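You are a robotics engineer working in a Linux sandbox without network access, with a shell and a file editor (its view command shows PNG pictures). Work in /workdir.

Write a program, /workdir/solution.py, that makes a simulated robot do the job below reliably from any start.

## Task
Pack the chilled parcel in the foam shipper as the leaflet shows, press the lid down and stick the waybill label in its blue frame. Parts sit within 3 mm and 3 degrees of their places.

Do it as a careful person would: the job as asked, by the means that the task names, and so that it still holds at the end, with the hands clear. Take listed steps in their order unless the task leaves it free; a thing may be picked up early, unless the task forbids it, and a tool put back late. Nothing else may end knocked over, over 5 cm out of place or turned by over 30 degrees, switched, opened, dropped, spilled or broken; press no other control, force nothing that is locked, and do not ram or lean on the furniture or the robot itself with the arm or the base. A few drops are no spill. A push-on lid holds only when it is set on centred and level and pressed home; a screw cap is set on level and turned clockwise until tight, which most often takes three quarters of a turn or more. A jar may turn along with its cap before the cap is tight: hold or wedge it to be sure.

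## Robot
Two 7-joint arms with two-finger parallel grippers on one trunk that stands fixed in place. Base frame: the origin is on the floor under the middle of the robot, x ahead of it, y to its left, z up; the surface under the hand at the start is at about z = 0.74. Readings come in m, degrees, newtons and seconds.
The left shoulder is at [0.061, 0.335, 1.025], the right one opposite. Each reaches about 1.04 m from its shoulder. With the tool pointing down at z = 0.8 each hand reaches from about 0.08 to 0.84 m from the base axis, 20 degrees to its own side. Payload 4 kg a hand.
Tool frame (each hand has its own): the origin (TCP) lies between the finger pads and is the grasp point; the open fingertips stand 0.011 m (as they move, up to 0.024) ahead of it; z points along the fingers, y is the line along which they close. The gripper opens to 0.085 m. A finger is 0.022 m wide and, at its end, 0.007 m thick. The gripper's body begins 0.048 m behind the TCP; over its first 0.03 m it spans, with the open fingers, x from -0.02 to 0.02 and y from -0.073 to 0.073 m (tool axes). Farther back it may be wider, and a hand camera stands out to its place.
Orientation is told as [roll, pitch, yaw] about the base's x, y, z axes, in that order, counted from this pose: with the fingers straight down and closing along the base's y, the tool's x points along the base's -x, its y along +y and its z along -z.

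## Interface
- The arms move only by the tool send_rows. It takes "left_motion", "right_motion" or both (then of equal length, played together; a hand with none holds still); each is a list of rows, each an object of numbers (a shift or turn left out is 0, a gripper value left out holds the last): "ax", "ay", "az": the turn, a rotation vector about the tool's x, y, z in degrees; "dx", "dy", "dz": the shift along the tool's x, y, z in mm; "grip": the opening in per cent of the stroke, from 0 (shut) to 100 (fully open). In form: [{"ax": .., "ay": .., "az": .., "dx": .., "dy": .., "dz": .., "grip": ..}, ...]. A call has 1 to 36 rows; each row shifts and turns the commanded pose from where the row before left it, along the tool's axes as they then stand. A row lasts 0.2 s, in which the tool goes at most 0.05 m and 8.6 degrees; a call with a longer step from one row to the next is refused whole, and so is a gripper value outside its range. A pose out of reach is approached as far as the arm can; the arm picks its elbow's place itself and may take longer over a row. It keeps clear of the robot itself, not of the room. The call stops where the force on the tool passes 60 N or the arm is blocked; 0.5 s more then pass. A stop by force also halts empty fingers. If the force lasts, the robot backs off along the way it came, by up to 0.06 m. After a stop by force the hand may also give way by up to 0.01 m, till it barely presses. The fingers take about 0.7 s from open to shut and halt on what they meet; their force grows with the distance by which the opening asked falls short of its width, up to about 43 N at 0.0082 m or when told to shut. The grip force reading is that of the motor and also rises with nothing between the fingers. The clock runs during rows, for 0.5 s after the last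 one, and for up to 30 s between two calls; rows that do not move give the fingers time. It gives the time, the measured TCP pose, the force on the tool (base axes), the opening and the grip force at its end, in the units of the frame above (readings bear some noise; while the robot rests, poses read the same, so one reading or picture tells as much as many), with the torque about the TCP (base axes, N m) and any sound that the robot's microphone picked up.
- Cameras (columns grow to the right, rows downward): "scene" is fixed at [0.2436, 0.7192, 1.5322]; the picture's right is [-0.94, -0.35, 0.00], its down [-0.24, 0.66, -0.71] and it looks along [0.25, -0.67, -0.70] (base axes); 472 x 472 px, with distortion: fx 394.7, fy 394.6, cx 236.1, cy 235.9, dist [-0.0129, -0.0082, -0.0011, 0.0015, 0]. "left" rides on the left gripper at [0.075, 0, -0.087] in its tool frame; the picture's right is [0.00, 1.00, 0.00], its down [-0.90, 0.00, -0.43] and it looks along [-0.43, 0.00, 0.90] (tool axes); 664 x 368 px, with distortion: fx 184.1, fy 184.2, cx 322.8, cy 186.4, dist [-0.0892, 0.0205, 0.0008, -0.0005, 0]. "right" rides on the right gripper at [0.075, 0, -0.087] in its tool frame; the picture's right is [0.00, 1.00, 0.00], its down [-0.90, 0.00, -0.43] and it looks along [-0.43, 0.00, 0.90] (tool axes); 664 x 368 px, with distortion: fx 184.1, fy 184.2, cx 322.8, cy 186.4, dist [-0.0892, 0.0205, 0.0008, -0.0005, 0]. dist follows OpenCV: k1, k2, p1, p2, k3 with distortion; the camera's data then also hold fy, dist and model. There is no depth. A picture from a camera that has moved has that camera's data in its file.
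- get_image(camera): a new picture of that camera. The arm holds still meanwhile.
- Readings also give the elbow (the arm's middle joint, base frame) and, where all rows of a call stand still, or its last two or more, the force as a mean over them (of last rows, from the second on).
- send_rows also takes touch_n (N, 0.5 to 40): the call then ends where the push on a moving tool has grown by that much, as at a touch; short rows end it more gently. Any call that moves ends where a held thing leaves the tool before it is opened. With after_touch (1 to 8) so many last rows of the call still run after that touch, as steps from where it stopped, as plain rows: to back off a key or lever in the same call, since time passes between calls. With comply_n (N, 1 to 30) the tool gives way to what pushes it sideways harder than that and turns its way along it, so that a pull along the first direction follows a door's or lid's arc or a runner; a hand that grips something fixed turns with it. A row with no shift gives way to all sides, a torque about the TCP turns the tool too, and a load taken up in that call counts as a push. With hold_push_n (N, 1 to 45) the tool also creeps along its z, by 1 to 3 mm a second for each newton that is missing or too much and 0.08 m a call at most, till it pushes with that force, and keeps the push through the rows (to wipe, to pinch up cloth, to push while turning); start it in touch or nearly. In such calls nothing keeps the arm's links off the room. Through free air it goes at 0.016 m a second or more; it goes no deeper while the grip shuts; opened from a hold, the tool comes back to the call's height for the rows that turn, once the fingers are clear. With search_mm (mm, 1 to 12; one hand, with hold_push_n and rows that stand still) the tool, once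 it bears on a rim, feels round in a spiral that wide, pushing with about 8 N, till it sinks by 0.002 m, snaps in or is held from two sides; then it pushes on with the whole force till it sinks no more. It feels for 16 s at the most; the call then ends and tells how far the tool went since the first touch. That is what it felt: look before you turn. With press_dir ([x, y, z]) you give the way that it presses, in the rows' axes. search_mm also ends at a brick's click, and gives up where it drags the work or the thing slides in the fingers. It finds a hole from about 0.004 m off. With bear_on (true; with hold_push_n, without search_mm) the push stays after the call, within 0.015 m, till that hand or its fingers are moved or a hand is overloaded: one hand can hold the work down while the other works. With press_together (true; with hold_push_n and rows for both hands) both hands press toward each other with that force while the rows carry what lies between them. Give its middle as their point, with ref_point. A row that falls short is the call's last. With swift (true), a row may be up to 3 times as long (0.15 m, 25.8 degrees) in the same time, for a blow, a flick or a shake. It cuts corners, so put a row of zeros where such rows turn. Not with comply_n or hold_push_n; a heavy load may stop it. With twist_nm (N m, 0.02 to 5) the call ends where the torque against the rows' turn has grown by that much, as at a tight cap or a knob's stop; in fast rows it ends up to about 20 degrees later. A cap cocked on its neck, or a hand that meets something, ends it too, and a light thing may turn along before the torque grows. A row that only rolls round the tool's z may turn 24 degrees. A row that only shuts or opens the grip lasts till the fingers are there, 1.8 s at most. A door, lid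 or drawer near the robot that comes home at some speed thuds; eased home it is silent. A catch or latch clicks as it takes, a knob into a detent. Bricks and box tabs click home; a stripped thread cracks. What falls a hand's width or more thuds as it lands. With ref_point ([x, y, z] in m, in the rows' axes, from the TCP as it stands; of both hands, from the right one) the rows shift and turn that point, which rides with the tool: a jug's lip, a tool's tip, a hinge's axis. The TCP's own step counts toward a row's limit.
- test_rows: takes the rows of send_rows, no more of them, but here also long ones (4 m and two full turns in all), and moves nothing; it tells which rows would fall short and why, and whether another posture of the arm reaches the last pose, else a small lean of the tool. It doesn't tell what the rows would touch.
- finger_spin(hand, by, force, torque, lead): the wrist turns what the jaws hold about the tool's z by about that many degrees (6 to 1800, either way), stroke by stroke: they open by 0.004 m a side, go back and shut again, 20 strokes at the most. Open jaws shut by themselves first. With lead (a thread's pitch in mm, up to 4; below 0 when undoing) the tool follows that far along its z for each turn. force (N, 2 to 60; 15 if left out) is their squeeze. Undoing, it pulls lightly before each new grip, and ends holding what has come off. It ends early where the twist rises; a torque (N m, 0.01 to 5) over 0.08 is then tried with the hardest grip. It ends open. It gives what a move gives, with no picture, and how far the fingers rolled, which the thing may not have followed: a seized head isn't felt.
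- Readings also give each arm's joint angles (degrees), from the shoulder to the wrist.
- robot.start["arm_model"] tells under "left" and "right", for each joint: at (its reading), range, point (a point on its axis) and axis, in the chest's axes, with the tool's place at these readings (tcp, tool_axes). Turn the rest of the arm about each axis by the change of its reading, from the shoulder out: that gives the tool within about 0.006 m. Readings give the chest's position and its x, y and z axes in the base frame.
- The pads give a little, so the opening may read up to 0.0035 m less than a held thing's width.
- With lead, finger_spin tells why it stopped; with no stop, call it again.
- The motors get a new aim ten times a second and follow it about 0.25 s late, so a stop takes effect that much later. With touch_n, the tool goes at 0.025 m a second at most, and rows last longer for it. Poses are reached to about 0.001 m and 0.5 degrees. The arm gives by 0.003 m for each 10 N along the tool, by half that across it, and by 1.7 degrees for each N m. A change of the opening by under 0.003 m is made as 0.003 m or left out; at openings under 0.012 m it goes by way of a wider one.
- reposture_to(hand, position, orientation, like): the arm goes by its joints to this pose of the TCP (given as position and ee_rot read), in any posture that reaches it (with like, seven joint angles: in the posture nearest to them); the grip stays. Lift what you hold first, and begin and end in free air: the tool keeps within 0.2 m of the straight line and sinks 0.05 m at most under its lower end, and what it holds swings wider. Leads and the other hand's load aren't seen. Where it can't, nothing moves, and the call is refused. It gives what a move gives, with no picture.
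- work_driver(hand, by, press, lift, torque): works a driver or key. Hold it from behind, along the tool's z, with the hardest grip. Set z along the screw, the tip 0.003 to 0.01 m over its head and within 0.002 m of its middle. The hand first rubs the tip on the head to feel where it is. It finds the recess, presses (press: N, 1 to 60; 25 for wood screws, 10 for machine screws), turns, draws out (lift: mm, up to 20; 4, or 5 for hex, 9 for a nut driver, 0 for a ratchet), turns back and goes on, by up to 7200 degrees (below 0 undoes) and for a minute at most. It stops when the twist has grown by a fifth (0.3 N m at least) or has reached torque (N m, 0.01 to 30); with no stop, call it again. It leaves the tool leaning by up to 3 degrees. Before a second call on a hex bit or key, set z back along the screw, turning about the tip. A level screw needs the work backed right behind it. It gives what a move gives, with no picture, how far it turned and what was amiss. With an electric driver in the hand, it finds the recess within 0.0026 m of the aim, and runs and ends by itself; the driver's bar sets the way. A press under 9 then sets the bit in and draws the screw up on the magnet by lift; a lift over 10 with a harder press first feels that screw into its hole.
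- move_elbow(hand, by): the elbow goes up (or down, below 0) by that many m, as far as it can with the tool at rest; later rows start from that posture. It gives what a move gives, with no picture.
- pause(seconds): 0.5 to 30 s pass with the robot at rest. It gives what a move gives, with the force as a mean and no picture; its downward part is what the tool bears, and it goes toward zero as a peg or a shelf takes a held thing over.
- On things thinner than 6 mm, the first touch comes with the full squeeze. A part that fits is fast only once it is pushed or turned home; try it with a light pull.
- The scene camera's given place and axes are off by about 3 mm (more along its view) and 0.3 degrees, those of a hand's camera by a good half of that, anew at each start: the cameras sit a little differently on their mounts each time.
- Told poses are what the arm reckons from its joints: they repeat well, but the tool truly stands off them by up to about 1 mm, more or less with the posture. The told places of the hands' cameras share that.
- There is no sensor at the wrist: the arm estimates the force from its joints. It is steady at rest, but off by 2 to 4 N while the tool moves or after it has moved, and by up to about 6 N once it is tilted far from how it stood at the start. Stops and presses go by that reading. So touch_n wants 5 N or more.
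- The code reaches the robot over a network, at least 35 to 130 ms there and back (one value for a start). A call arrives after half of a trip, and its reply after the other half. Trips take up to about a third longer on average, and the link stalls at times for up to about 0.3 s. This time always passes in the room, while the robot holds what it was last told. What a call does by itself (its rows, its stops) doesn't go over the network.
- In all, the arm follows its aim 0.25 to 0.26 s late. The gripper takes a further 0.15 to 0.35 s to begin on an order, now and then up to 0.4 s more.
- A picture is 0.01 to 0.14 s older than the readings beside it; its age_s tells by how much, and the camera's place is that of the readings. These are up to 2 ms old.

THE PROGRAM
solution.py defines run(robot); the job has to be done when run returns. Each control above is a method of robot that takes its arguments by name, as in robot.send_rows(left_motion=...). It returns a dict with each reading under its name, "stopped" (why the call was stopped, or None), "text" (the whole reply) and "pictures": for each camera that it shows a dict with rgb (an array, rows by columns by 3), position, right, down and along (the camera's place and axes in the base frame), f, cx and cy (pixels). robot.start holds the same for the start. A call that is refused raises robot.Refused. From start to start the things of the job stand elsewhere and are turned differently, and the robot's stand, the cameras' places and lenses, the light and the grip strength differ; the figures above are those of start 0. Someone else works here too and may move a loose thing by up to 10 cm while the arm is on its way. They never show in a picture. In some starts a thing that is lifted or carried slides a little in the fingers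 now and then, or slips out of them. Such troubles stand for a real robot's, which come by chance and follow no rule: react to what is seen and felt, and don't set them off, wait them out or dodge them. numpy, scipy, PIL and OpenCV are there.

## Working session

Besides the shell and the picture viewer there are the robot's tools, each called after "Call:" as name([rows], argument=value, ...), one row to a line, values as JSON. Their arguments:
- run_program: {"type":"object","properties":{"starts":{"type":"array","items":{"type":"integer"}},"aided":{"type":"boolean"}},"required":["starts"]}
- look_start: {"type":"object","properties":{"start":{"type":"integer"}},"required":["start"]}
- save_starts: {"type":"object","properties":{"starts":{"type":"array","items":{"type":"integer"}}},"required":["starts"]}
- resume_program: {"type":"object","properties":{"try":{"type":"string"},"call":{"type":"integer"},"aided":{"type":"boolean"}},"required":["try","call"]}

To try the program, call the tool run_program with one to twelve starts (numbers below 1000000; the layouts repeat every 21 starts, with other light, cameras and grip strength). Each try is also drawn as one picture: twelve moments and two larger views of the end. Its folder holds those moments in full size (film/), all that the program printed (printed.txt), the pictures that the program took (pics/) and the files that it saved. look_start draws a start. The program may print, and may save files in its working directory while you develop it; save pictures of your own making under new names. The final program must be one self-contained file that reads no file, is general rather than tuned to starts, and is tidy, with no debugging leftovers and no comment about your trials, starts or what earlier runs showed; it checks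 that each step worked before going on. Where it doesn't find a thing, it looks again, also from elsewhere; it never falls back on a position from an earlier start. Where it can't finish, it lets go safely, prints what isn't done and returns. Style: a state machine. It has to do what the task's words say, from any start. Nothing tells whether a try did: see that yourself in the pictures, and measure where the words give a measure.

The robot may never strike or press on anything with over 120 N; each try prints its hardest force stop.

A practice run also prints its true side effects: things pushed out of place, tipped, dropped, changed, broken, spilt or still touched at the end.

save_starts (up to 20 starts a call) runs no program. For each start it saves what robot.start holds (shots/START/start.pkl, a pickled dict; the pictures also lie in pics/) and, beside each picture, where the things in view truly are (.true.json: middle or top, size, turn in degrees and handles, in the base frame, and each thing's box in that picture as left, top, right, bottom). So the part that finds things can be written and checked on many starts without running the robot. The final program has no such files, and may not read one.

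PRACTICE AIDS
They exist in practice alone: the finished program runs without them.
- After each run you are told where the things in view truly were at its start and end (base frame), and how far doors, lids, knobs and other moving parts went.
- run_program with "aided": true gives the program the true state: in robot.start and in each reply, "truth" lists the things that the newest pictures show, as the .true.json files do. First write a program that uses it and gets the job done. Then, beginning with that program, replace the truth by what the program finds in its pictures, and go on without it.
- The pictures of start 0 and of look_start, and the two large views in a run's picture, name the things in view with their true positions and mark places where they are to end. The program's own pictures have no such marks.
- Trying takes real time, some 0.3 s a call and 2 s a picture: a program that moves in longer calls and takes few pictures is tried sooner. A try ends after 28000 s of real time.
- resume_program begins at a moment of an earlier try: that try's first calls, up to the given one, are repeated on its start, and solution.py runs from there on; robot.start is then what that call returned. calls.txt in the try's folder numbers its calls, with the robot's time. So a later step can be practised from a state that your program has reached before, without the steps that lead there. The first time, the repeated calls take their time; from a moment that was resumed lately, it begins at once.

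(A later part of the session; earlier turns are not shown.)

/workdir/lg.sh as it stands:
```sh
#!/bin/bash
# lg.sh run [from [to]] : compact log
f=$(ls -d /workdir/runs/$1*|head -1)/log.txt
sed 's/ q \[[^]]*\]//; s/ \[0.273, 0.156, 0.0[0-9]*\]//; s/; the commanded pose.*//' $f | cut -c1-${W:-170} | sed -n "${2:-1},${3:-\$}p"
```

Call:
run_program(starts=[21,22,29,30,31,32,33,35,37,39,40,24], aided=true)

```text
start 21: the program ran to its end; ended at 321 s after 238 calls; force stops 0; side effects: none; picture: runs/041_start21/film.png
truly, at the start (base frame, m): foam shipper middle [0.571, -0.093, 0.771], turned -91.0 degrees; long divider middle [0.763, -0.07, 0.767], turned -90.0 degrees; short divider middle [0.725, -0.07, 0.767], turned -90.0 degrees; short divider middle [0.687, -0.07, 0.767], turned -90.0 degrees; chilli sauce bottle middle [0.387, -0.196, 0.779], turned 24.0 degrees; honey bottle middle [0.439, -0.112, 0.779], turned 86.0 degrees; chilli sauce bottle middle [0.592, -0.333, 0.779], turned -156.0 degrees; chilli sauce bottle middle [0.525, -0.457, 0.779], turned -10.0 degrees; honey bottle middle [0.638, -0.454, 0.779], turned 58.0 degrees; chilli sauce bottle middle [0.37, -0.359, 0.779], turned 145.0 degrees; ice brick middle [0.799, 0.25, 0.774], turned 16.0 degrees; ice brick middle [0.568, 0.326, 0.774], turned -56.0 degrees; ice brick middle [0.422, 0.388, 0.774], turned -174.0 degrees; ice brick middle [0.88, 0.264, 0.774], turned 146.0 degrees; foam lid middle [0.575, 0.169, 0.777], turned -1.0 degrees; waybill label middle [0.731, -0.323, 0.815], turned -104.0 degrees
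truly, at the end (base frame, m): foam shipper middle [0.57, -0.093, 0.771], turned -91.0 degrees; long divider middle [0.57, -0.093, 0.777], turned -91.0 degrees; short divider middle [0.57, -0.063, 0.777], turned 179.0 degrees; short divider middle [0.57, -0.123, 0.777], turned 179.0 degrees; chilli sauce bottle middle [0.387, -0.196, 0.779], turned 24.0 degrees; honey bottle middle [0.602, -0.093, 0.794], turned 54.0 degrees; chilli sauce bottle middle [0.592, -0.333, 0.779], turned -156.0 degrees; chilli sauce bottle middle [0.525, -0.457, 0.779], turned -10.0 degrees; honey bottle middle [0.541, -0.092, 0.794], turned 57.0 degrees; chilli sauce bottle middle [0.37, -0.359, 0.779], turned 145.0 degrees; ice brick middle [0.799, 0.25, 0.774], turned 16.0 degrees; ice brick middle [0.568, 0.326, 0.774], turned -56.0 degrees; ice brick middle [0.422, 0.388, 0.774], turned -174.0 degrees; ice brick middle [0.88, 0.264, 0.774], turned 146.0 degrees; foam lid middle [0.575, 0.169, 0.777], turned -1.0 degrees; waybill label middle [0.731, -0.323, 0.815], turned -104.0 degrees
inspect: the honey bottle isn't in its place
Not done: a honey bottle isn't in its place; a chilli sauce bottle isn't in its place; a chilli sauce bottle isn't in its place; a chilli sauce bottle isn't in its place; a chilli sauce bottle isn't in its place; a ice brick isn't in its place; a ice brick isn't in its place; a ice brick isn't in its place; a ice brick isn't in its place; a lid isn't in its place; a waybill label isn't in its place; the lid isn't pressed down; the waybill label isn't pressed down

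start 22: the program ran to its end; ended at 373 s after 298 calls; force stops 0; side effects: none; picture: runs/041_start22/film.png
truly, at the start (base frame, m): foam shipper middle [0.441, -0.019, 0.771], turned 179.0 degrees; long divider middle [0.763, 0.03, 0.767], turned -90.0 degrees; short divider middle [0.725, 0.03, 0.767], turned -90.0 degrees; short divider middle [0.687, 0.03, 0.767], turned -90.0 degrees; chilli sauce bottle middle [0.439, -0.174, 0.779], turned -140.0 degrees; honey bottle middle [0.658, -0.117, 0.779], turned -2.0 degrees; chilli sauce bottle middle [0.584, -0.163, 0.779], turned -13.0 degrees; chilli sauce bottle middle [0.767, -0.371, 0.779], turned -164.0 degrees; honey bottle middle [0.44, -0.34, 0.779], turned -113.0 degrees; chilli sauce bottle middle [0.528, -0.249, 0.779], turned -150.0 degrees; ice brick middle [0.665, 0.395, 0.774], turned -122.0 degrees; ice brick middle [0.877, 0.392, 0.774], turned -53.0 degrees; ice brick middle [0.593, 0.279, 0.774], turned -31.0 degrees; ice brick middle [0.49, 0.157, 0.774], turned -156.0 degrees; foam lid middle [0.399, 0.346, 0.777], turned 25.0 degrees; waybill label middle [0.716, -0.232, 0.815], turned -94.0 degrees
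truly, at the end (base frame, m): foam shipper middle [0.439, -0.019, 0.771], turned 179.0 degrees; long divider middle [0.439, -0.019, 0.777], turned -1.0 degrees; short divider middle [0.469, -0.02, 0.777], turned -91.0 degrees; short divider middle [0.409, -0.018, 0.777], turned -91.0 degrees; chilli sauce bottle middle [0.439, -0.174, 0.779], turned -140.0 degrees; honey bottle middle [0.44, -0.049, 0.794], turned 25.0 degrees; chilli sauce bottle middle [0.584, -0.163, 0.779], turned -13.0 degrees; chilli sauce bottle middle [0.767, -0.371, 0.779], turned -164.0 degrees; honey bottle middle [0.437, -0.339, 0.779], turned -116.0 degrees; chilli sauce bottle middle [0.528, -0.249, 0.779], turned -150.0 degrees; ice brick middle [0.665, 0.395, 0.774], turned -122.0 degrees; ice brick middle [0.877, 0.392, 0.774], turned -53.0 degrees; ice brick middle [0.593, 0.279, 0.774], turned -31.0 degrees; ice brick middle [0.49, 0.157, 0.774], turned -156.0 degrees; foam lid middle [0.399, 0.346, 0.777], turned 25.0 degrees; waybill label middle [0.716, -0.232, 0.815], turned -94.0 degrees
carry: the right arm was stopped on its way
inspect: the honey bottle isn't in its place
insert: the honey bottle met something above its place
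insert: the honey bottle met something above its place
insert: the honey bottle met something above its place
insert: the honey bottle met something above its place
insert: the honey bottle met something above its place
insert: the honey bottle met something above its place
insert: the honey bottle met something above its place
insert: the honey bottle met something above its place
insert: the honey bottle met something above its place
insert: the honey bottle met something above its place
insert: the honey bottle met something above its place
insert: the honey bottle met something above its place
insert: the honey bottle met something above its place
insert: the honey bottle met something above its place
insert: the honey bottle met something above its place
insert: the honey bottle met something above its place
insert: the honey bottle met something above its place
insert: the honey bottle met something above its place
insert: the honey bottle met something above its place
Not done: a honey bottle isn't in its place; a honey bottle isn't in its place; a chilli sauce bottle isn't in its place; a chilli sauce bottle isn't in its place; a chilli sauce bottle isn't in its place; a chilli sauce bottle isn't in its place; a ice brick isn't in its place; a ice brick isn't in its place; a ice brick isn't in its place; a ice brick isn't in its place; a lid isn't in its place; a waybill label isn't in its place; the lid isn't pressed down; the waybill label isn't pressed down

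start 29: the program ran to its end; ended at 347 s after 290 calls; force stops 0; side effects: none; picture: runs/041_start29/film.png
truly, at the start (base frame, m): foam shipper middle [0.396, -0.175, 0.771], turned -155.0 degrees; long divider middle [0.763, -0.17, 0.767], turned -90.0 degrees; short divider middle [0.725, -0.17, 0.767], turned -90.0 degrees; short divider middle [0.687, -0.17, 0.767], turned -90.0 degrees; chilli sauce bottle middle [0.652, -0.31, 0.779], turned 106.0 degrees; honey bottle middle [0.63, -0.233, 0.779], turned 3.0 degrees; chilli sauce bottle middle [0.623, -0.573, 0.779], turned 5.0 degrees; chilli sauce bottle middle [0.275, -0.511, 0.779], turned -51.0 degrees; honey bottle middle [0.479, -0.366, 0.779], turned 171.0 degrees; chilli sauce bottle middle [0.558, -0.473, 0.779], turned -10.0 degrees; ice brick middle [0.526, 0.278, 0.774], turned 143.0 degrees; ice brick middle [0.311, 0.149, 0.774], turned 74.0 degrees; ice brick middle [0.706, 0.259, 0.774], turned -171.0 degrees; ice brick middle [0.582, 0.198, 0.774], turned -81.0 degrees; foam lid middle [0.608, 0.068, 0.777], turned -4.0 degrees; waybill label middle [0.705, -0.433, 0.815], turned -122.0 degrees
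truly, at the end (base frame, m): foam shipper middle [0.397, -0.174, 0.771], turned -155.0 degrees; long divider middle [0.397, -0.174, 0.777], turned -155.0 degrees; short divider middle [0.424, -0.161, 0.777], turned -65.0 degrees; short divider middle [0.369, -0.186, 0.777], turned -65.0 degrees; chilli sauce bottle middle [0.652, -0.31, 0.779], turned 106.0 degrees; honey bottle middle [0.631, -0.234, 0.779], turned 1.0 degrees; chilli sauce bottle middle [0.623, -0.573, 0.779], turned 5.0 degrees; chilli sauce bottle middle [0.275, -0.511, 0.779], turned -51.0 degrees; honey bottle middle [0.41, -0.201, 0.794], turned -104.0 degrees; chilli sauce bottle middle [0.558, -0.473, 0.779], turned -10.0 degrees; ice brick middle [0.526, 0.278, 0.774], turned 143.0 degrees; ice brick middle [0.311, 0.149, 0.774], turned 74.0 degrees; ice brick middle [0.706, 0.259, 0.774], turned -171.0 degrees; ice brick middle [0.582, 0.198, 0.774], turned -81.0 degrees; foam lid middle [0.608, 0.068, 0.777], turned -4.0 degrees; waybill label middle [0.705, -0.433, 0.815], turned -122.0 degrees
inspect: the honey bottle isn't in its place
insert: the honey bottle met something above its place
insert: the honey bottle met something above its place
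insert: the honey bottle met something above its place
insert: the honey bottle met something above its place
insert: the honey bottle met something above its place
insert: the honey bottle met something above its place
insert: the honey bottle met something above its place
insert: the honey bottle met something above its place
insert: the honey bottle met something above its place
insert: the honey bottle met something above its place
insert: the honey bottle met something above its place
insert: the honey bottle met something above its place
insert: the honey bottle met something above its place
insert: the honey bottle met something above its place
insert: the honey bottle met something above its place
insert: the honey bottle met something above its place
insert: the honey bottle met something above its place
insert: the honey bottle met something above its place
insert: the honey bottle met something above its place
insert: the honey bottle met something above its place
Not done: a honey bottle isn't in its place; a honey bottle isn't in its place; a chilli sauce bottle isn't in its place; a chilli sauce bottle isn't in its place; a chilli sauce bottle isn't in its place; a chilli sauce bottle isn't in its place; a ice brick isn't in its place; a ice brick isn't in its place; a ice brick isn't in its place; a ice brick isn't in its place; a lid isn't in its place; a waybill label isn't in its place; the lid isn't pressed down; the waybill label isn't pressed down

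start 30: the program ran to its end; ended at 352 s after 287 calls; force stops 0; side effects: none; picture: runs/041_start30/film.png
truly, at the start (base frame, m): foam shipper middle [0.397, -0.002, 0.771], turned 4.0 degrees; long divider middle [0.763, -0.02, 0.767], turned -90.0 degrees; short divider middle [0.725, -0.02, 0.767], turned -90.0 degrees; short divider middle [0.687, -0.02, 0.767], turned -90.0 degrees; chilli sauce bottle middle [0.34, -0.158, 0.779], turned 86.0 degrees; honey bottle middle [0.607, -0.15, 0.779], turned -146.0 degrees; chilli sauce bottle middle [0.609, -0.4, 0.779], turned -125.0 degrees; chilli sauce bottle middle [0.46, -0.381, 0.779], turned -177.0 degrees; honey bottle middle [0.512, -0.234, 0.779], turned 153.0 degrees; chilli sauce bottle middle [0.459, -0.143, 0.779], turned -68.0 degrees; ice brick middle [0.385, 0.226, 0.774], turned 61.0 degrees; ice brick middle [0.713, 0.382, 0.774], turned -1.0 degrees; ice brick middle [0.646, 0.362, 0.774], turned -121.0 degrees; ice brick middle [0.848, 0.337, 0.774], turned -26.0 degrees; foam lid middle [0.603, 0.227, 0.777], turned -8.0 degrees; waybill label middle [0.731, -0.292, 0.815], turned -89.0 degrees
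truly, at the end (base frame, m): foam shipper middle [0.399, -0.002, 0.771], turned 4.0 degrees; long divider middle [0.399, -0.002, 0.777], turned -176.0 degrees; short divider middle [0.429, 0.0, 0.777], turned -86.0 degrees; short divider middle [0.369, -0.004, 0.777], turned -86.0 degrees; chilli sauce bottle middle [0.34, -0.158, 0.779], turned 86.0 degrees; honey bottle middle [0.401, -0.032, 0.794], turned -86.0 degrees; chilli sauce bottle middle [0.609, -0.4, 0.779], turned -125.0 degrees; chilli sauce bottle middle [0.46, -0.381, 0.779], turned -177.0 degrees; honey bottle middle [0.514, -0.236, 0.779], turned 152.0 degrees; chilli sauce bottle middle [0.459, -0.143, 0.779], turned -68.0 degrees; ice brick middle [0.385, 0.226, 0.774], turned 61.0 degrees; ice brick middle [0.713, 0.382, 0.774], turned -1.0 degrees; ice brick middle [0.646, 0.362, 0.774], turned -121.0 degrees; ice brick middle [0.848, 0.337, 0.774], turned -26.0 degrees; foam lid middle [0.603, 0.227, 0.777], turned -8.0 degrees; waybill label middle [0.731, -0.292, 0.815], turned -89.0 degrees
inspect: the honey bottle isn't in its place
insert: the honey bottle met something above its place
insert: the honey bottle met something above its place
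insert: the honey bottle met something above its place
insert: the honey bottle met something above its place
insert: the honey bottle met something above its place
insert: the honey bottle met something above its place
insert: the honey bottle met something above its place
insert: the honey bottle met something above its place
insert: the honey bottle met something above its place
insert: the honey bottle met something above its place
insert: the honey bottle met something above its place
insert: the honey bottle met something above its place
insert: the honey bottle met something above its place
insert: the honey bottle met something above its place
insert: the honey bottle met something above its place
insert: the honey bottle met something above its place
insert: the honey bottle met something above its place
insert: the honey bottle met something above its place
insert: the honey bottle met something above its place
insert: the honey bottle met something above its place
Not done: a honey bottle isn't in its place; a honey bottle isn't in its place; a chilli sauce bottle isn't in its place; a chilli sauce bottle isn't in its place; a chilli sauce bottle isn't in its place; a chilli sauce bottle isn't in its place; a ice brick isn't in its place; a ice brick isn't in its place; a ice brick isn't in its place; a ice brick isn't in its place; a lid isn't in its place; a waybill label isn't in its place; the lid isn't pressed down; the waybill label isn't pressed down

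start 31: the program ran to its end; ended at 374 s after 290 calls; force stops 0; side effects: none; picture: runs/041_start31/film.png
truly, at the start (base frame, m): foam shipper middle [0.421, -0.077, 0.771], turned 6.0 degrees; long divider middle [0.763, -0.07, 0.767], turned -90.0 degrees; short divider middle [0.725, -0.07, 0.767], turned -90.0 degrees; short divider middle [0.687, -0.07, 0.767], turned -90.0 degrees; chilli sauce bottle middle [0.604, -0.312, 0.779], turned 128.0 degrees; honey bottle middle [0.357, -0.409, 0.779], turned 121.0 degrees; chilli sauce bottle middle [0.427, -0.305, 0.779], turned 159.0 degrees; chilli sauce bottle middle [0.733, -0.433, 0.779], turned 6.0 degrees; honey bottle middle [0.553, -0.475, 0.779], turned -26.0 degrees; chilli sauce bottle middle [0.623, -0.088, 0.779], turned 74.0 degrees; ice brick middle [0.731, 0.309, 0.774], turned -114.0 degrees; ice brick middle [0.405, 0.085, 0.774], turned -119.0 degrees; ice brick middle [0.884, 0.272, 0.774], turned -55.0 degrees; ice brick middle [0.542, 0.303, 0.774], turned -142.0 degrees; foam lid middle [0.622, 0.157, 0.777], turned 4.0 degrees; waybill label middle [0.74, -0.308, 0.815], turned -92.0 degrees
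truly, at the end (base frame, m): foam shipper middle [0.422, -0.077, 0.771], turned 6.0 degrees; long divider middle [0.422, -0.077, 0.777], turned -174.0 degrees; short divider middle [0.453, -0.074, 0.777], turned -84.0 degrees; short divider middle [0.392, -0.081, 0.777], turned -83.0 degrees; chilli sauce bottle middle [0.604, -0.312, 0.779], turned 128.0 degrees; honey bottle middle [0.427, -0.106, 0.794], turned -139.0 degrees; chilli sauce bottle middle [0.427, -0.305, 0.779], turned 159.0 degrees; chilli sauce bottle middle [0.733, -0.433, 0.779], turned 6.0 degrees; honey bottle middle [0.554, -0.477, 0.779], turned -25.0 degrees; chilli sauce bottle middle [0.623, -0.088, 0.779], turned 74.0 degrees; ice brick middle [0.731, 0.309, 0.774], turned -114.0 degrees; ice brick middle [0.405, 0.085, 0.774], turned -119.0 degrees; ice brick middle [0.884, 0.272, 0.774], turned -55.0 degrees; ice brick middle [0.542, 0.303, 0.774], turned -142.0 degrees; foam lid middle [0.622, 0.157, 0.777], turned 4.0 degrees; waybill label middle [0.74, -0.308, 0.815], turned -92.0 degrees
inspect: the honey bottle isn't in its place
insert: the honey bottle met something above its place
insert: the honey bottle met something above its place
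insert: the honey bottle met something above its place
insert: the honey bottle met something above its place
insert: the honey bottle met something above its place
insert: the honey bottle met something above its place
insert: the honey bottle met something above its place
insert: the honey bottle met something above its place
insert: the honey bottle met something above its place
insert: the honey bottle met something above its place
insert: the honey bottle met something above its place
insert: the honey bottle met something above its place
insert: the honey bottle met something above its place
insert: the honey bottle met something above its place
insert: the honey bottle met something above its place
insert: the honey bottle met something above its place
insert: the honey bottle met something above its place
insert: the honey bottle met something above its place
insert: the honey bottle met something above its place
insert: the honey bottle met something above its place
Not done: a honey bottle isn't in its place; a honey bottle isn't in its place; a chilli sauce bottle isn't in its place; a chilli sauce bottle isn't in its place; a chilli sauce bottle isn't in its place; a chilli sauce bottle isn't in its place; a ice brick isn't in its place; a ice brick isn't in its place; a ice brick isn't in its place; a ice brick isn't in its place; a lid isn't in its place; a waybill label isn't in its place; the lid isn't pressed down; the waybill label isn't pressed down

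start 32: the program ran to its end; ended at 370 s after 287 calls; force stops 0; side effects: none; picture: runs/041_start32/film.png
truly, at the start (base frame, m): foam shipper middle [0.581, -0.056, 0.771], turned -87.0 degrees; long divider middle [0.763, -0.07, 0.767], turned -90.0 degrees; short divider middle [0.725, -0.07, 0.767], turned -90.0 degrees; short divider middle [0.687, -0.07, 0.767], turned -90.0 degrees; chilli sauce bottle middle [0.449, -0.336, 0.779], turned 9.0 degrees; honey bottle middle [0.386, -0.065, 0.779], turned 14.0 degrees; chilli sauce bottle middle [0.618, -0.266, 0.779], turned -134.0 degrees; chilli sauce bottle middle [0.558, -0.406, 0.779], turned 14.0 degrees; honey bottle middle [0.471, -0.467, 0.779], turned 118.0 degrees; chilli sauce bottle middle [0.371, -0.156, 0.779], turned 121.0 degrees; ice brick middle [0.428, 0.215, 0.774], turned 25.0 degrees; ice brick middle [0.703, 0.355, 0.774], turned 165.0 degrees; ice brick middle [0.454, 0.335, 0.774], turned 35.0 degrees; ice brick middle [0.589, 0.305, 0.774], turned -77.0 degrees; foam lid middle [0.636, 0.184, 0.777], turned -1.0 degrees; waybill label middle [0.768, -0.368, 0.815], turned -66.0 degrees
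truly, at the end (base frame, m): foam shipper middle [0.581, -0.055, 0.771], turned -87.0 degrees; long divider middle [0.581, -0.056, 0.777], turned -87.0 degrees; short divider middle [0.579, -0.025, 0.777], turned -177.0 degrees; short divider middle [0.582, -0.086, 0.777], turned -177.0 degrees; chilli sauce bottle middle [0.449, -0.336, 0.779], turned 9.0 degrees; honey bottle middle [0.611, -0.053, 0.794], turned -42.0 degrees; chilli sauce bottle middle [0.618, -0.266, 0.779], turned -134.0 degrees; chilli sauce bottle middle [0.558, -0.406, 0.779], turned 14.0 degrees; honey bottle middle [0.47, -0.467, 0.779], turned 119.0 degrees; chilli sauce bottle middle [0.371, -0.156, 0.779], turned 121.0 degrees; ice brick middle [0.428, 0.215, 0.774], turned 25.0 degrees; ice brick middle [0.703, 0.355, 0.774], turned 165.0 degrees; ice brick middle [0.454, 0.335, 0.774], turned 35.0 degrees; ice brick middle [0.589, 0.305, 0.774], turned -77.0 degrees; foam lid middle [0.636, 0.184, 0.777], turned -1.0 degrees; post cap middle [0.355, 0.539, 0.747], turned -90.0 degrees
inspect: the honey bottle isn't in its place
insert: the honey bottle met something above its place
insert: the honey bottle met something above its place
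insert: the honey bottle met something above its place
insert: the honey bottle met something above its place
insert: the honey bottle met something above its place
insert: the honey bottle met something above its place
insert: the honey bottle met something above its place
insert: the honey bottle met something above its place
insert: the honey bottle met something above its place
insert: the honey bottle met something above its place
insert: the honey bottle met something above its place
insert: the honey bottle met something above its place
insert: the honey bottle met something above its place
insert: the honey bottle met something above its place
insert: the honey bottle met something above its place
insert: the honey bottle met something above its place
insert: the honey bottle met something above its place
insert: the honey bottle met something above its place
insert: the honey bottle met something above its place
insert: the honey bottle met something above its place
Not done: a honey bottle isn't in its place; a honey bottle isn't in its place; a chilli sauce bottle isn't in its place; a chilli sauce bottle isn't in its place; a chilli sauce bottle isn't in its place; a chilli sauce bottle isn't in its place; a ice brick isn't in its place; a ice brick isn't in its place; a ice brick isn't in its place; a ice brick isn't in its place; a lid isn't in its place; a waybill label isn't in its place; the lid isn't pressed down; the waybill label isn't pressed down

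start 33: the program ran to its end; ended at 282 s after 265 calls; force stops 0; side effects: none; picture: runs/041_start33/film.png
truly, at the start (base frame, m): foam shipper middle [0.504, 0.023, 0.771], turned -13.0 degrees; long divider middle [0.763, 0.03, 0.767], turned -90.0 degrees; short divider middle [0.725, 0.03, 0.767], turned -90.0 degrees; short divider middle [0.687, 0.03, 0.767], turned -90.0 degrees; chilli sauce bottle middle [0.487, -0.173, 0.779], turned 53.0 degrees; honey bottle middle [0.639, -0.15, 0.779], turned -58.0 degrees; chilli sauce bottle middle [0.615, -0.244, 0.779], turned -16.0 degrees; chilli sauce bottle middle [0.56, -0.375, 0.779], turned -68.0 degrees; honey bottle middle [0.361, -0.192, 0.779], turned -28.0 degrees; chilli sauce bottle middle [0.53, -0.288, 0.779], turned 61.0 degrees; ice brick middle [0.444, 0.28, 0.774], turned -101.0 degrees; ice brick middle [0.617, 0.421, 0.774], turned 168.0 degrees; ice brick middle [0.318, 0.375, 0.774], turned 149.0 degrees; ice brick middle [0.472, 0.212, 0.774], turned 53.0 degrees; foam lid middle [0.791, 0.478, 0.777], turned 81.0 degrees; waybill label middle [0.785, -0.251, 0.815], turned -105.0 degrees
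truly, at the end (base frame, m): foam shipper middle [0.504, 0.023, 0.771], turned -13.0 degrees; long divider middle [0.504, 0.023, 0.777], turned -13.0 degrees; short divider middle [0.724, 0.03, 0.767], turned -90.0 degrees; short divider middle [0.534, 0.016, 0.777], turned -102.0 degrees; chilli sauce bottle middle [0.487, -0.173, 0.779], turned 53.0 degrees; honey bottle middle [0.639, -0.15, 0.779], turned -58.0 degrees; chilli sauce bottle middle [0.615, -0.244, 0.779], turned -16.0 degrees; chilli sauce bottle middle [0.56, -0.375, 0.779], turned -68.0 degrees; honey bottle middle [0.361, -0.192, 0.779], turned -28.0 degrees; chilli sauce bottle middle [0.53, -0.288, 0.779], turned 61.0 degrees; ice brick middle [0.444, 0.28, 0.774], turned -101.0 degrees; ice brick middle [0.617, 0.421, 0.774], turned 168.0 degrees; ice brick middle [0.318, 0.375, 0.774], turned 149.0 degrees; ice brick middle [0.472, 0.212, 0.774], turned 53.0 degrees; foam lid middle [0.791, 0.478, 0.777], turned 81.0 degrees; waybill label middle [0.785, -0.251, 0.815], turned -105.0 degrees
inspect: the short divider isn't in its place
insert: the short divider doesn't go in
show_divider: the right arm can't reach there
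show_divider: the right arm can't reach there
show_divider: the right arm can't reach there
show_divider: the right arm can't reach there
show_divider: the right arm can't reach there
show_divider: the right arm can't reach there
show_divider: the right arm can't reach there
show_divider: the right arm can't reach there
show_divider: the right arm can't reach there
show_divider: the right arm can't reach there
show_divider: the right arm can't reach there
show_divider: the right arm can't reach there
show_divider: the right arm can't reach there
show_divider: the right arm can't reach there
show_divider: the right arm can't reach there
show_divider: the right arm can't reach there
show_divider: the right arm can't reach there
show_divider: the right arm can't reach there
show_divider: the right arm can't reach there
Not done: a short divider isn't in its place; a short divider isn't in its place; a honey bottle isn't in its place; a honey bottle isn't in its place; a chilli sauce bottle isn't in its place; a chilli sauce bottle isn't in its place; a chilli sauce bottle isn't in its place; a chilli sauce bottle isn't in its place; a ice brick isn't in its place; a ice brick isn't in its place; a ice brick isn't in its place; a ice brick isn't in its place; a lid isn't in its place; a waybill label isn't in its place; the lid isn't pressed down; the waybill label isn't pressed down

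start 35: the program ran to its end; ended at 309 s after 239 calls; force stops 0; side effects: none; picture: runs/041_start35/film.png
truly, at the start (base frame, m): foam shipper middle [0.505, -0.103, 0.771], turned -91.0 degrees; long divider middle [0.813, -0.12, 0.767], turned -90.0 degrees; short divider middle [0.775, -0.12, 0.767], turned -90.0 degrees; short divider middle [0.737, -0.12, 0.767], turned -90.0 degrees; chilli sauce bottle middle [0.398, -0.418, 0.779], turned -79.0 degrees; honey bottle middle [0.625, -0.316, 0.779], turned -178.0 degrees; chilli sauce bottle middle [0.674, -0.22, 0.779], turned 89.0 degrees; chilli sauce bottle middle [0.831, -0.525, 0.779], turned -141.0 degrees; honey bottle middle [0.654, -0.414, 0.779], turned -18.0 degrees; chilli sauce bottle middle [0.416, -0.31, 0.779], turned 7.0 degrees; ice brick middle [0.526, 0.354, 0.774], turned -40.0 degrees; ice brick middle [0.742, 0.287, 0.774], turned -109.0 degrees; ice brick middle [0.491, 0.219, 0.774], turned -132.0 degrees; ice brick middle [0.614, 0.292, 0.774], turned 164.0 degrees; foam lid middle [0.688, 0.155, 0.777], turned 1.0 degrees; waybill label middle [0.768, -0.39, 0.815], turned -90.0 degrees
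truly, at the end (base frame, m): foam shipper middle [0.503, -0.103, 0.771], turned -91.0 degrees; long divider middle [0.503, -0.103, 0.777], turned -91.0 degrees; short divider middle [0.503, -0.073, 0.777], turned 179.0 degrees; short divider middle [0.503, -0.134, 0.777], turned 179.0 degrees; chilli sauce bottle middle [0.398, -0.418, 0.779], turned -79.0 degrees; honey bottle middle [0.533, -0.104, 0.794], turned -177.0 degrees; chilli sauce bottle middle [0.674, -0.22, 0.779], turned 89.0 degrees; chilli sauce bottle middle [0.831, -0.525, 0.779], turned -141.0 degrees; honey bottle middle [0.473, -0.103, 0.794], turned -19.0 degrees; chilli sauce bottle middle [0.416, -0.31, 0.779], turned 7.0 degrees; ice brick middle [0.526, 0.354, 0.774], turned -40.0 degrees; ice brick middle [0.742, 0.287, 0.774], turned -109.0 degrees; ice brick middle [0.491, 0.219, 0.774], turned -132.0 degrees; ice brick middle [0.614, 0.292, 0.774], turned 164.0 degrees; foam lid middle [0.688, 0.155, 0.777], turned 1.0 degrees; waybill label middle [0.768, -0.39, 0.815], turned -90.0 degrees
inspect: the honey bottle isn't in its place
Not done: a honey bottle isn't in its place; a chilli sauce bottle isn't in its place; a chilli sauce bottle isn't in its place; a chilli sauce bottle isn't in its place; a chilli sauce bottle isn't in its place; a ice brick isn't in its place; a ice brick isn't in its place; a ice brick isn't in its place; a ice brick isn't in its place; a lid isn't in its place; a waybill label isn't in its place; the lid isn't pressed down; the waybill label isn't pressed down

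start 37: the program ran to its end; ended at 337 s after 241 calls; force stops 0; side effects: none; picture: runs/041_start37/film.png
truly, at the start (base frame, m): foam shipper middle [0.578, -0.131, 0.771], turned -91.0 degrees; long divider middle [0.763, -0.12, 0.767], turned -90.0 degrees; short divider middle [0.725, -0.12, 0.767], turned -90.0 degrees; short divider middle [0.687, -0.12, 0.767], turned -90.0 degrees; chilli sauce bottle middle [0.402, -0.106, 0.779], turned -34.0 degrees; honey bottle middle [0.396, -0.235, 0.779], turned 81.0 degrees; chilli sauce bottle middle [0.601, -0.393, 0.779], turned 74.0 degrees; chilli sauce bottle middle [0.493, -0.413, 0.779], turned 28.0 degrees; honey bottle middle [0.401, -0.422, 0.779], turned 109.0 degrees; chilli sauce bottle middle [0.445, -0.327, 0.779], turned -91.0 degrees; ice brick middle [0.531, 0.281, 0.774], turned 69.0 degrees; ice brick middle [0.727, 0.296, 0.774], turned -129.0 degrees; ice brick middle [0.445, 0.291, 0.774], turned -108.0 degrees; ice brick middle [0.418, 0.036, 0.774], turned 68.0 degrees; foam lid middle [0.621, 0.142, 0.777], turned 7.0 degrees; waybill label middle [0.729, -0.404, 0.815], turned -93.0 degrees
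truly, at the end (base frame, m): foam shipper middle [0.578, -0.131, 0.771], turned -91.0 degrees; long divider middle [0.578, -0.131, 0.777], turned -91.0 degrees; short divider middle [0.578, -0.101, 0.777], turned 179.0 degrees; short divider middle [0.577, -0.161, 0.777], turned 179.0 degrees; chilli sauce bottle middle [0.402, -0.106, 0.779], turned -34.0 degrees; honey bottle middle [0.608, -0.132, 0.794], turned 52.0 degrees; chilli sauce bottle middle [0.601, -0.393, 0.779], turned 74.0 degrees; chilli sauce bottle middle [0.493, -0.413, 0.779], turned 28.0 degrees; honey bottle middle [0.548, -0.13, 0.794], turned 105.0 degrees; chilli sauce bottle middle [0.445, -0.327, 0.779], turned -91.0 degrees; ice brick middle [0.531, 0.281, 0.774], turned 69.0 degrees; ice brick middle [0.727, 0.296, 0.774], turned -129.0 degrees; ice brick middle [0.445, 0.291, 0.774], turned -108.0 degrees; ice brick middle [0.418, 0.036, 0.774], turned 68.0 degrees; foam lid middle [0.621, 0.142, 0.777], turned 7.0 degrees; waybill label middle [0.729, -0.404, 0.815], turned -93.0 degrees
inspect: the honey bottle isn't in its place
Not done: a honey bottle isn't in its place; a chilli sauce bottle isn't in its place; a chilli sauce bottle isn't in its place; a chilli sauce bottle isn't in its place; a chilli sauce bottle isn't in its place; a ice brick isn't in its place; a ice brick isn't in its place; a ice brick isn't in its place; a ice brick isn't in its place; a lid isn't in its place; a waybill label isn't in its place; the lid isn't pressed down; the waybill label isn't pressed down

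start 39: the program ran to its end; ended at 348 s after 285 calls; force stops 0; side effects: none; picture: runs/041_start39/film.png
truly, at the start (base frame, m): foam shipper middle [0.477, -0.037, 0.771], turned -171.0 degrees; long divider middle [0.763, -0.07, 0.767], turned -90.0 degrees; short divider middle [0.725, -0.07, 0.767], turned -90.0 degrees; short divider middle [0.687, -0.07, 0.767], turned -90.0 degrees; chilli sauce bottle middle [0.321, -0.244, 0.779], turned -73.0 degrees; honey bottle middle [0.62, -0.342, 0.779], turned 125.0 degrees; chilli sauce bottle middle [0.796, -0.45, 0.779], turned -147.0 degrees; chilli sauce bottle middle [0.366, -0.37, 0.779], turned 87.0 degrees; honey bottle middle [0.368, -0.467, 0.779], turned 117.0 degrees; chilli sauce bottle middle [0.488, -0.245, 0.779], turned -69.0 degrees; ice brick middle [0.737, 0.284, 0.774], turned 39.0 degrees; ice brick middle [0.616, 0.326, 0.774], turned -35.0 degrees; ice brick middle [0.408, 0.351, 0.774], turned -7.0 degrees; ice brick middle [0.678, 0.369, 0.774], turned -27.0 degrees; foam lid middle [0.53, 0.175, 0.777], turned -8.0 degrees; waybill label middle [0.758, -0.33, 0.815], turned -77.0 degrees
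truly, at the end (base frame, m): foam shipper middle [0.478, -0.036, 0.771], turned -171.0 degrees; long divider middle [0.477, -0.036, 0.777], turned -171.0 degrees; short divider middle [0.507, -0.031, 0.777], turned -80.0 degrees; short divider middle [0.448, -0.041, 0.777], turned -81.0 degrees; chilli sauce bottle middle [0.321, -0.244, 0.779], turned -73.0 degrees; honey bottle middle [0.483, -0.064, 0.794], turned -168.0 degrees; chilli sauce bottle middle [0.796, -0.45, 0.779], turned -147.0 degrees; chilli sauce bottle middle [0.366, -0.37, 0.779], turned 87.0 degrees; honey bottle middle [0.367, -0.468, 0.779], turned 118.0 degrees; chilli sauce bottle middle [0.488, -0.245, 0.779], turned -69.0 degrees; ice brick middle [0.616, 0.326, 0.774], turned -35.0 degrees; ice brick middle [0.408, 0.351, 0.774], turned -7.0 degrees; foam lid middle [0.53, 0.175, 0.777], turned -8.0 degrees; waybill label middle [0.758, -0.33, 0.815], turned -77.0 degrees; post cap middle [0.355, 0.539, 0.747], turned -90.0 degrees; post cap middle [0.355, 0.595, 0.747], turned -90.0 degrees
inspect: the honey bottle isn't in its place
insert: the honey bottle met something above its place
insert: the honey bottle met something above its place
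insert: the honey bottle met something above its place
insert: the honey bottle met something above its place
insert: the honey bottle met something above its place
insert: the honey bottle met something above its place
insert: the honey bottle met something above its place
insert: the honey bottle met something above its place
insert: the honey bottle met something above its place
insert: the honey bottle met something above its place
insert: the honey bottle met something above its place
insert: the honey bottle met something above its place
insert: the honey bottle met something above its place
insert: the honey bottle met something above its place
insert: the honey bottle met something above its place
insert: the honey bottle met something above its place
insert: the honey bottle met something above its place
insert: the honey bottle met something above its place
insert: the honey bottle met something above its place
insert: the honey bottle met something above its place
Not done: a honey bottle isn't in its place; a honey bottle isn't in its place; a chilli sauce bottle isn't in its place; a chilli sauce bottle isn't in its place; a chilli sauce bottle isn't in its place; a chilli sauce bottle isn't in its place; a ice brick isn't in its place; a ice brick isn't in its place; a ice brick isn't in its place; a ice brick isn't in its place; a lid isn't in its place; a waybill label isn't in its place; the lid isn't pressed down; the waybill label isn't pressed down

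start 40: the program ran to its end; ended at 317 s after 245 calls; force stops 0; side effects: none; picture: runs/041_start40/film.png
truly, at the start (base frame, m): foam shipper middle [0.629, -0.02, 0.771], turned -89.0 degrees; long divider middle [0.813, -0.02, 0.767], turned -90.0 degrees; short divider middle [0.775, -0.02, 0.767], turned -90.0 degrees; short divider middle [0.737, -0.02, 0.767], turned -90.0 degrees; chilli sauce bottle middle [0.763, -0.212, 0.779], turned 133.0 degrees; honey bottle middle [0.611, -0.223, 0.779], turned -120.0 degrees; chilli sauce bottle middle [0.417, -0.145, 0.779], turned -76.0 degrees; chilli sauce bottle middle [0.476, -0.371, 0.779], turned -131.0 degrees; honey bottle middle [0.463, -0.289, 0.779], turned 86.0 degrees; chilli sauce bottle middle [0.45, 0.007, 0.779], turned 18.0 degrees; ice brick middle [0.519, 0.365, 0.774], turned 78.0 degrees; ice brick middle [0.357, 0.192, 0.774], turned 25.0 degrees; ice brick middle [0.682, 0.386, 0.774], turned 50.0 degrees; ice brick middle [0.765, 0.355, 0.774], turned -3.0 degrees; foam lid middle [0.667, 0.226, 0.777], turned 2.0 degrees; waybill label middle [0.729, -0.34, 0.815], turned -109.0 degrees
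truly, at the end (base frame, m): foam shipper middle [0.629, -0.02, 0.771], turned -89.0 degrees; long divider middle [0.629, -0.02, 0.777], turned -89.0 degrees; short divider middle [0.629, 0.01, 0.777], turned -179.0 degrees; short divider middle [0.63, -0.05, 0.777], turned -179.0 degrees; chilli sauce bottle middle [0.763, -0.212, 0.779], turned 133.0 degrees; honey bottle middle [0.658, -0.019, 0.794], turned -149.0 degrees; chilli sauce bottle middle [0.417, -0.145, 0.779], turned -76.0 degrees; chilli sauce bottle middle [0.476, -0.371, 0.779], turned -131.0 degrees; honey bottle middle [0.598, -0.02, 0.794], turned 86.0 degrees; chilli sauce bottle middle [0.45, 0.007, 0.779], turned 18.0 degrees; ice brick middle [0.519, 0.365, 0.774], turned 78.0 degrees; ice brick middle [0.357, 0.192, 0.774], turned 25.0 degrees; ice brick middle [0.682, 0.386, 0.774], turned 50.0 degrees; ice brick middle [0.765, 0.355, 0.774], turned -3.0 degrees; foam lid middle [0.667, 0.226, 0.777], turned 2.0 degrees; waybill label middle [0.729, -0.34, 0.815], turned -109.0 degrees
inspect: the honey bottle isn't in its place
Not done: a honey bottle isn't in its place; a chilli sauce bottle isn't in its place; a chilli sauce bottle isn't in its place; a chilli sauce bottle isn't in its place; a chilli sauce bottle isn't in its place; a ice brick isn't in its place; a ice brick isn't in its place; a ice brick isn't in its place; a ice brick isn't in its place; a lid isn't in its place; a waybill label isn't in its place; the lid isn't pressed down; the waybill label isn't pressed down

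start 24: the program ran to its end; ended at 352 s after 291 calls; force stops 0; side effects: none; picture: runs/041_start24/film.png
truly, at the start (base frame, m): foam shipper middle [0.484, 0.077, 0.771], turned 4.0 degrees; long divider middle [0.763, 0.03, 0.767], turned -90.0 degrees; short divider middle [0.725, 0.03, 0.767], turned -90.0 degrees; short divider middle [0.687, 0.03, 0.767], turned -90.0 degrees; chilli sauce bottle middle [0.618, -0.098, 0.779], turned -72.0 degrees; honey bottle middle [0.698, -0.354, 0.779], turned -131.0 degrees; chilli sauce bottle middle [0.566, -0.194, 0.779], turned -36.0 degrees; chilli sauce bottle middle [0.453, -0.356, 0.779], turned 163.0 degrees; honey bottle middle [0.716, -0.128, 0.779], turned 111.0 degrees; chilli sauce bottle middle [0.425, -0.178, 0.779], turned 45.0 degrees; ice brick middle [0.335, 0.349, 0.774], turned 142.0 degrees; ice brick middle [0.623, 0.437, 0.774], turned -33.0 degrees; ice brick middle [0.378, 0.236, 0.774], turned 121.0 degrees; ice brick middle [0.857, 0.391, 0.774], turned -126.0 degrees; foam lid middle [0.588, 0.27, 0.777], turned -2.0 degrees; waybill label middle [0.718, -0.24, 0.815], turned -90.0 degrees
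truly, at the end (base frame, m): foam shipper middle [0.484, 0.077, 0.771], turned 4.0 degrees; long divider middle [0.484, 0.076, 0.777], turned 4.0 degrees; short divider middle [0.515, 0.078, 0.777], turned -86.0 degrees; short divider middle [0.453, 0.074, 0.777], turned -86.0 degrees; chilli sauce bottle middle [0.618, -0.098, 0.779], turned -72.0 degrees; honey bottle middle [0.699, -0.355, 0.779], turned -130.0 degrees; chilli sauce bottle middle [0.566, -0.194, 0.779], turned -36.0 degrees; chilli sauce bottle middle [0.453, -0.356, 0.779], turned 163.0 degrees; honey bottle middle [0.488, 0.046, 0.794], turned 175.0 degrees; chilli sauce bottle middle [0.425, -0.178, 0.779], turned 45.0 degrees; ice brick middle [0.335, 0.349, 0.774], turned 142.0 degrees; ice brick middle [0.623, 0.437, 0.774], turned -33.0 degrees; ice brick middle [0.378, 0.236, 0.774], turned 121.0 degrees; ice brick middle [0.857, 0.391, 0.774], turned -126.0 degrees; foam lid middle [0.588, 0.27, 0.777], turned -2.0 degrees; waybill label middle [0.718, -0.24, 0.815], turned -90.0 degrees
inspect: the honey bottle isn't in its place
insert: the honey bottle met something above its place
insert: the honey bottle met something above its place
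insert: the honey bottle met something above its place
insert: the honey bottle met something above its place
insert: the honey bottle met something above its place
insert: the honey bottle met something above its place
insert: the honey bottle met something above its place
insert: the honey bottle met something above its place
insert: the honey bottle met something above its place
insert: the honey bottle met something above its place
insert: the honey bottle met something above its place
insert: the honey bottle met something above its place
insert: the honey bottle met something above its place
insert: the honey bottle met something above its place
insert: the honey bottle met something above its place
insert: the honey bottle met something above its place
insert: the honey bottle met something above its place
insert: the honey bottle met something above its place
insert: the honey bottle met something above its place
insert: the honey bottle met something above its place
Not done: a honey bottle isn't in its place; a honey bottle isn't in its place; a chilli sauce bottle isn't in its place; a chilli sauce bottle isn't in its place; a chilli sauce bottle isn't in its place; a chilli sauce bottle isn't in its place; a ice brick isn't in its place; a ice brick isn't in its place; a ice brick isn't in its place; a ice brick isn't in its place; a lid isn't in its place; a waybill label isn't in its place; the lid isn't pressed down; the waybill label isn't pressed down
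```

```bash
cd /workdir && for r in runs/041*; do echo $r; ./lg.sh $(basename $r) | grep -v "send_\|test" | grep -B9 -m1 "!! setback the .* isn't in its place" | grep "fit\[stands\|true-bel" | cut -c1-110; done 2>&1 | head -60
```

```text
runs/041_start21
     fit[stands_packed] share 1.00 n15 shift [0.9, 0.3, 0.2] turn 0.0
  #136 pic right | true-believed box [0.1, -1.2, 0.0] yaw 0.0 tilt 0 | shipper [0.0, -0.5] -0.2
  #139 pic right | true-believed box [0.1, -1.2, 0.0] yaw 0.0 tilt 0 | shipper [0.0, -0.5] -0.2
     fit[stands_packed] share 1.00 n7 shift [0.6, 0.2, 1.1] turn 0.0
runs/041_start22
     fit[stands_packed] share 1.00 n14 shift [0.6, 0.7, 0.7] turn 0.0
  #131 pic right | true-believed box [0.1, -0.2, 0.0] yaw 0.0 tilt 0 | shipper [-0.3, -0.4] -0.2
  #134 pic right | true-believed box [0.1, -0.2, 0.0] yaw 0.0 tilt 0 | shipper [-0.3, -0.4] -0.2
     fit[stands_packed] share 1.00 n9 shift [0.3, 0.3, 2.2] turn 0.0
runs/041_start24
     fit[stands_packed] share 1.00 n14 shift [0.8, 0.7, 2.5] turn 0.0
  #115 pic right | true-believed box [1.0, -0.3, 0.0] yaw 0.0 tilt 0 | shipper [0.1, 0.6] 0.2
  #118 pic right | true-believed box [1.0, -0.3, 0.0] yaw 0.0 tilt 0 | shipper [0.1, 0.6] 0.2
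     fit[stands_packed] share 1.00 n10 shift [0.1, -0.4, 3.8] turn 0.0
runs/041_start29
     fit[stands_packed] share 1.00 n15 shift [-0.1, 0.8, 0.2] turn 0.0
  #116 pic right | true-believed box [1.1, 0.1, 0.0] yaw 0.0 tilt 0 | shipper [0.5, 0.1] 0.4
  #119 pic right | true-believed box [1.1, 0.1, 0.0] yaw 0.0 tilt 0 | shipper [0.5, 0.1] 0.4
     fit[stands_packed] share 1.00 n14 shift [0.3, 0.2, -0.6] turn 0.0
runs/041_start30
     fit[stands_packed] share 0.93 n14 shift [-0.2, 0.7, 0.8] turn 0.0
  #112 pic right | true-believed box [-0.4, -0.3, 0.0] yaw 0.0 tilt 0 | shipper [-0.4, 0.5] 0.3
  #115 pic right | true-believed box [-0.4, -0.3, 0.0] yaw 0.0 tilt 0 | shipper [-0.4, 0.5] 0.3
     fit[stands_packed] share 1.00 n8 shift [0.1, 0.1, 0.9] turn 0.0
runs/041_start31
     fit[stands_packed] share 0.93 n15 shift [0.6, 0.9, 0.9] turn 0.0
  #114 pic right | true-believed box [0.8, 0.9, 0.0] yaw 0.0 tilt 0 | shipper [-1.0, -0.0] -0.3
  #117 pic right | true-believed box [0.8, 0.9, 0.0] yaw 0.0 tilt 0 | shipper [-1.0, -0.0] -0.3
     fit[stands_packed] share 1.00 n10 shift [0.5, 0.6, 2.9] turn 0.0
runs/041_start32
     fit[stands_packed] share 0.86 n14 shift [0.4, 0.1, 1.1] turn 0.0
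  #115 pic right | true-believed box [-0.2, 0.1, 0.0] yaw 0.0 tilt 0 | shipper [0.0, -0.6] 0.1
  #118 pic right | true-believed box [-0.2, 0.1, 0.0] yaw 0.0 tilt 0 | shipper [0.0, -0.6] 0.1
     fit[stands_packed] share 1.00 n19 shift [-0.4, 0.1, 0.0] turn 0.0
runs/041_start33
     fit[stands_packed] share 0.97 n64 shift [-0.1, -0.7, 5.0] turn 0.4
  #79 pic right | true-believed box [-1.5, 1.0, -0.0] yaw 0.5 tilt 0 | shipper [0.6, -0.8] -0.5
  #82 pic right | true-believed box [-1.5, 1.0, -0.0] yaw 0.5 tilt 0 | shipper [0.6, -0.8] -0.5
     fit[stands_packed] share 0.55 n128 shift [-1.8, 0.3, 6.6] turn 0.3
runs/041_start35
     fit[stands_packed] share 1.00 n15 shift [0.9, -0.2, 0.4] turn 0.0
  #136 pic right | true-believed box [0.0, -0.9, 0.0] yaw 0.0 tilt 0 | shipper [0.7, 0.4] -0.3
  #139 pic right | true-believed box [0.0, -0.9, 0.0] yaw 0.0 tilt 0 | shipper [0.7, 0.4] -0.3
     fit[stands_packed] share 1.00 n7 shift [0.2, 0.0, 0.2] turn 0.0
runs/041_start37
     fit[stands_packed] share 1.00 n15 shift [1.0, 0.8, 0.6] turn 0.0
  #139 pic right | true-believed box [0.2, -0.2, 0.0] yaw 0.0 tilt 0 | shipper [-0.0, -0.2] 0.1
  #142 pic right | true-believed box [0.2, -0.2, 0.0] yaw 0.0 tilt 0 | shipper [-0.0, -0.2] 0.1
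     fit[stands_packed] share 1.00 n7 shift [0.2, 0.2, 1.5] turn 0.0
runs/041_start39
     fit[stands_packed] share 1.00 n15 shift [-0.1, 0.8, -0.1] turn 0.0
  #111 pic right | true-believed box [0.5, 1.7, 0.0] yaw 0.0 tilt 0 | shipper [1.1, 1.0] -0.4
  #114 pic right | true-believed box [0.5, 1.7, 0.0] yaw 0.0 tilt 0 | shipper [1.1, 1.0] -0.4
     fit[stands_packed] share 1.00 n10 shift [0.6, 1.1, 2.2] turn 0.0
runs/041_start40
     fit[stands_packed] share 1.00 n15 shift [0.8, 0.6, 1.2] turn 0.0
  #142 pic right | true-believed box [-0.0, -0.0, 0.0] yaw 0.0 tilt 0 | shipper [0.9, -0.6] -0.0
  #145 pic right | true-believed box [-0.0, -0.0, 0.0] yaw 0.0 tilt 0 | shipper [0.9, -0.6] -0.0
     fit[stands_packed] share 1.00 n8 shift [-0.2, 0.2, 1.7] turn 0.0
```

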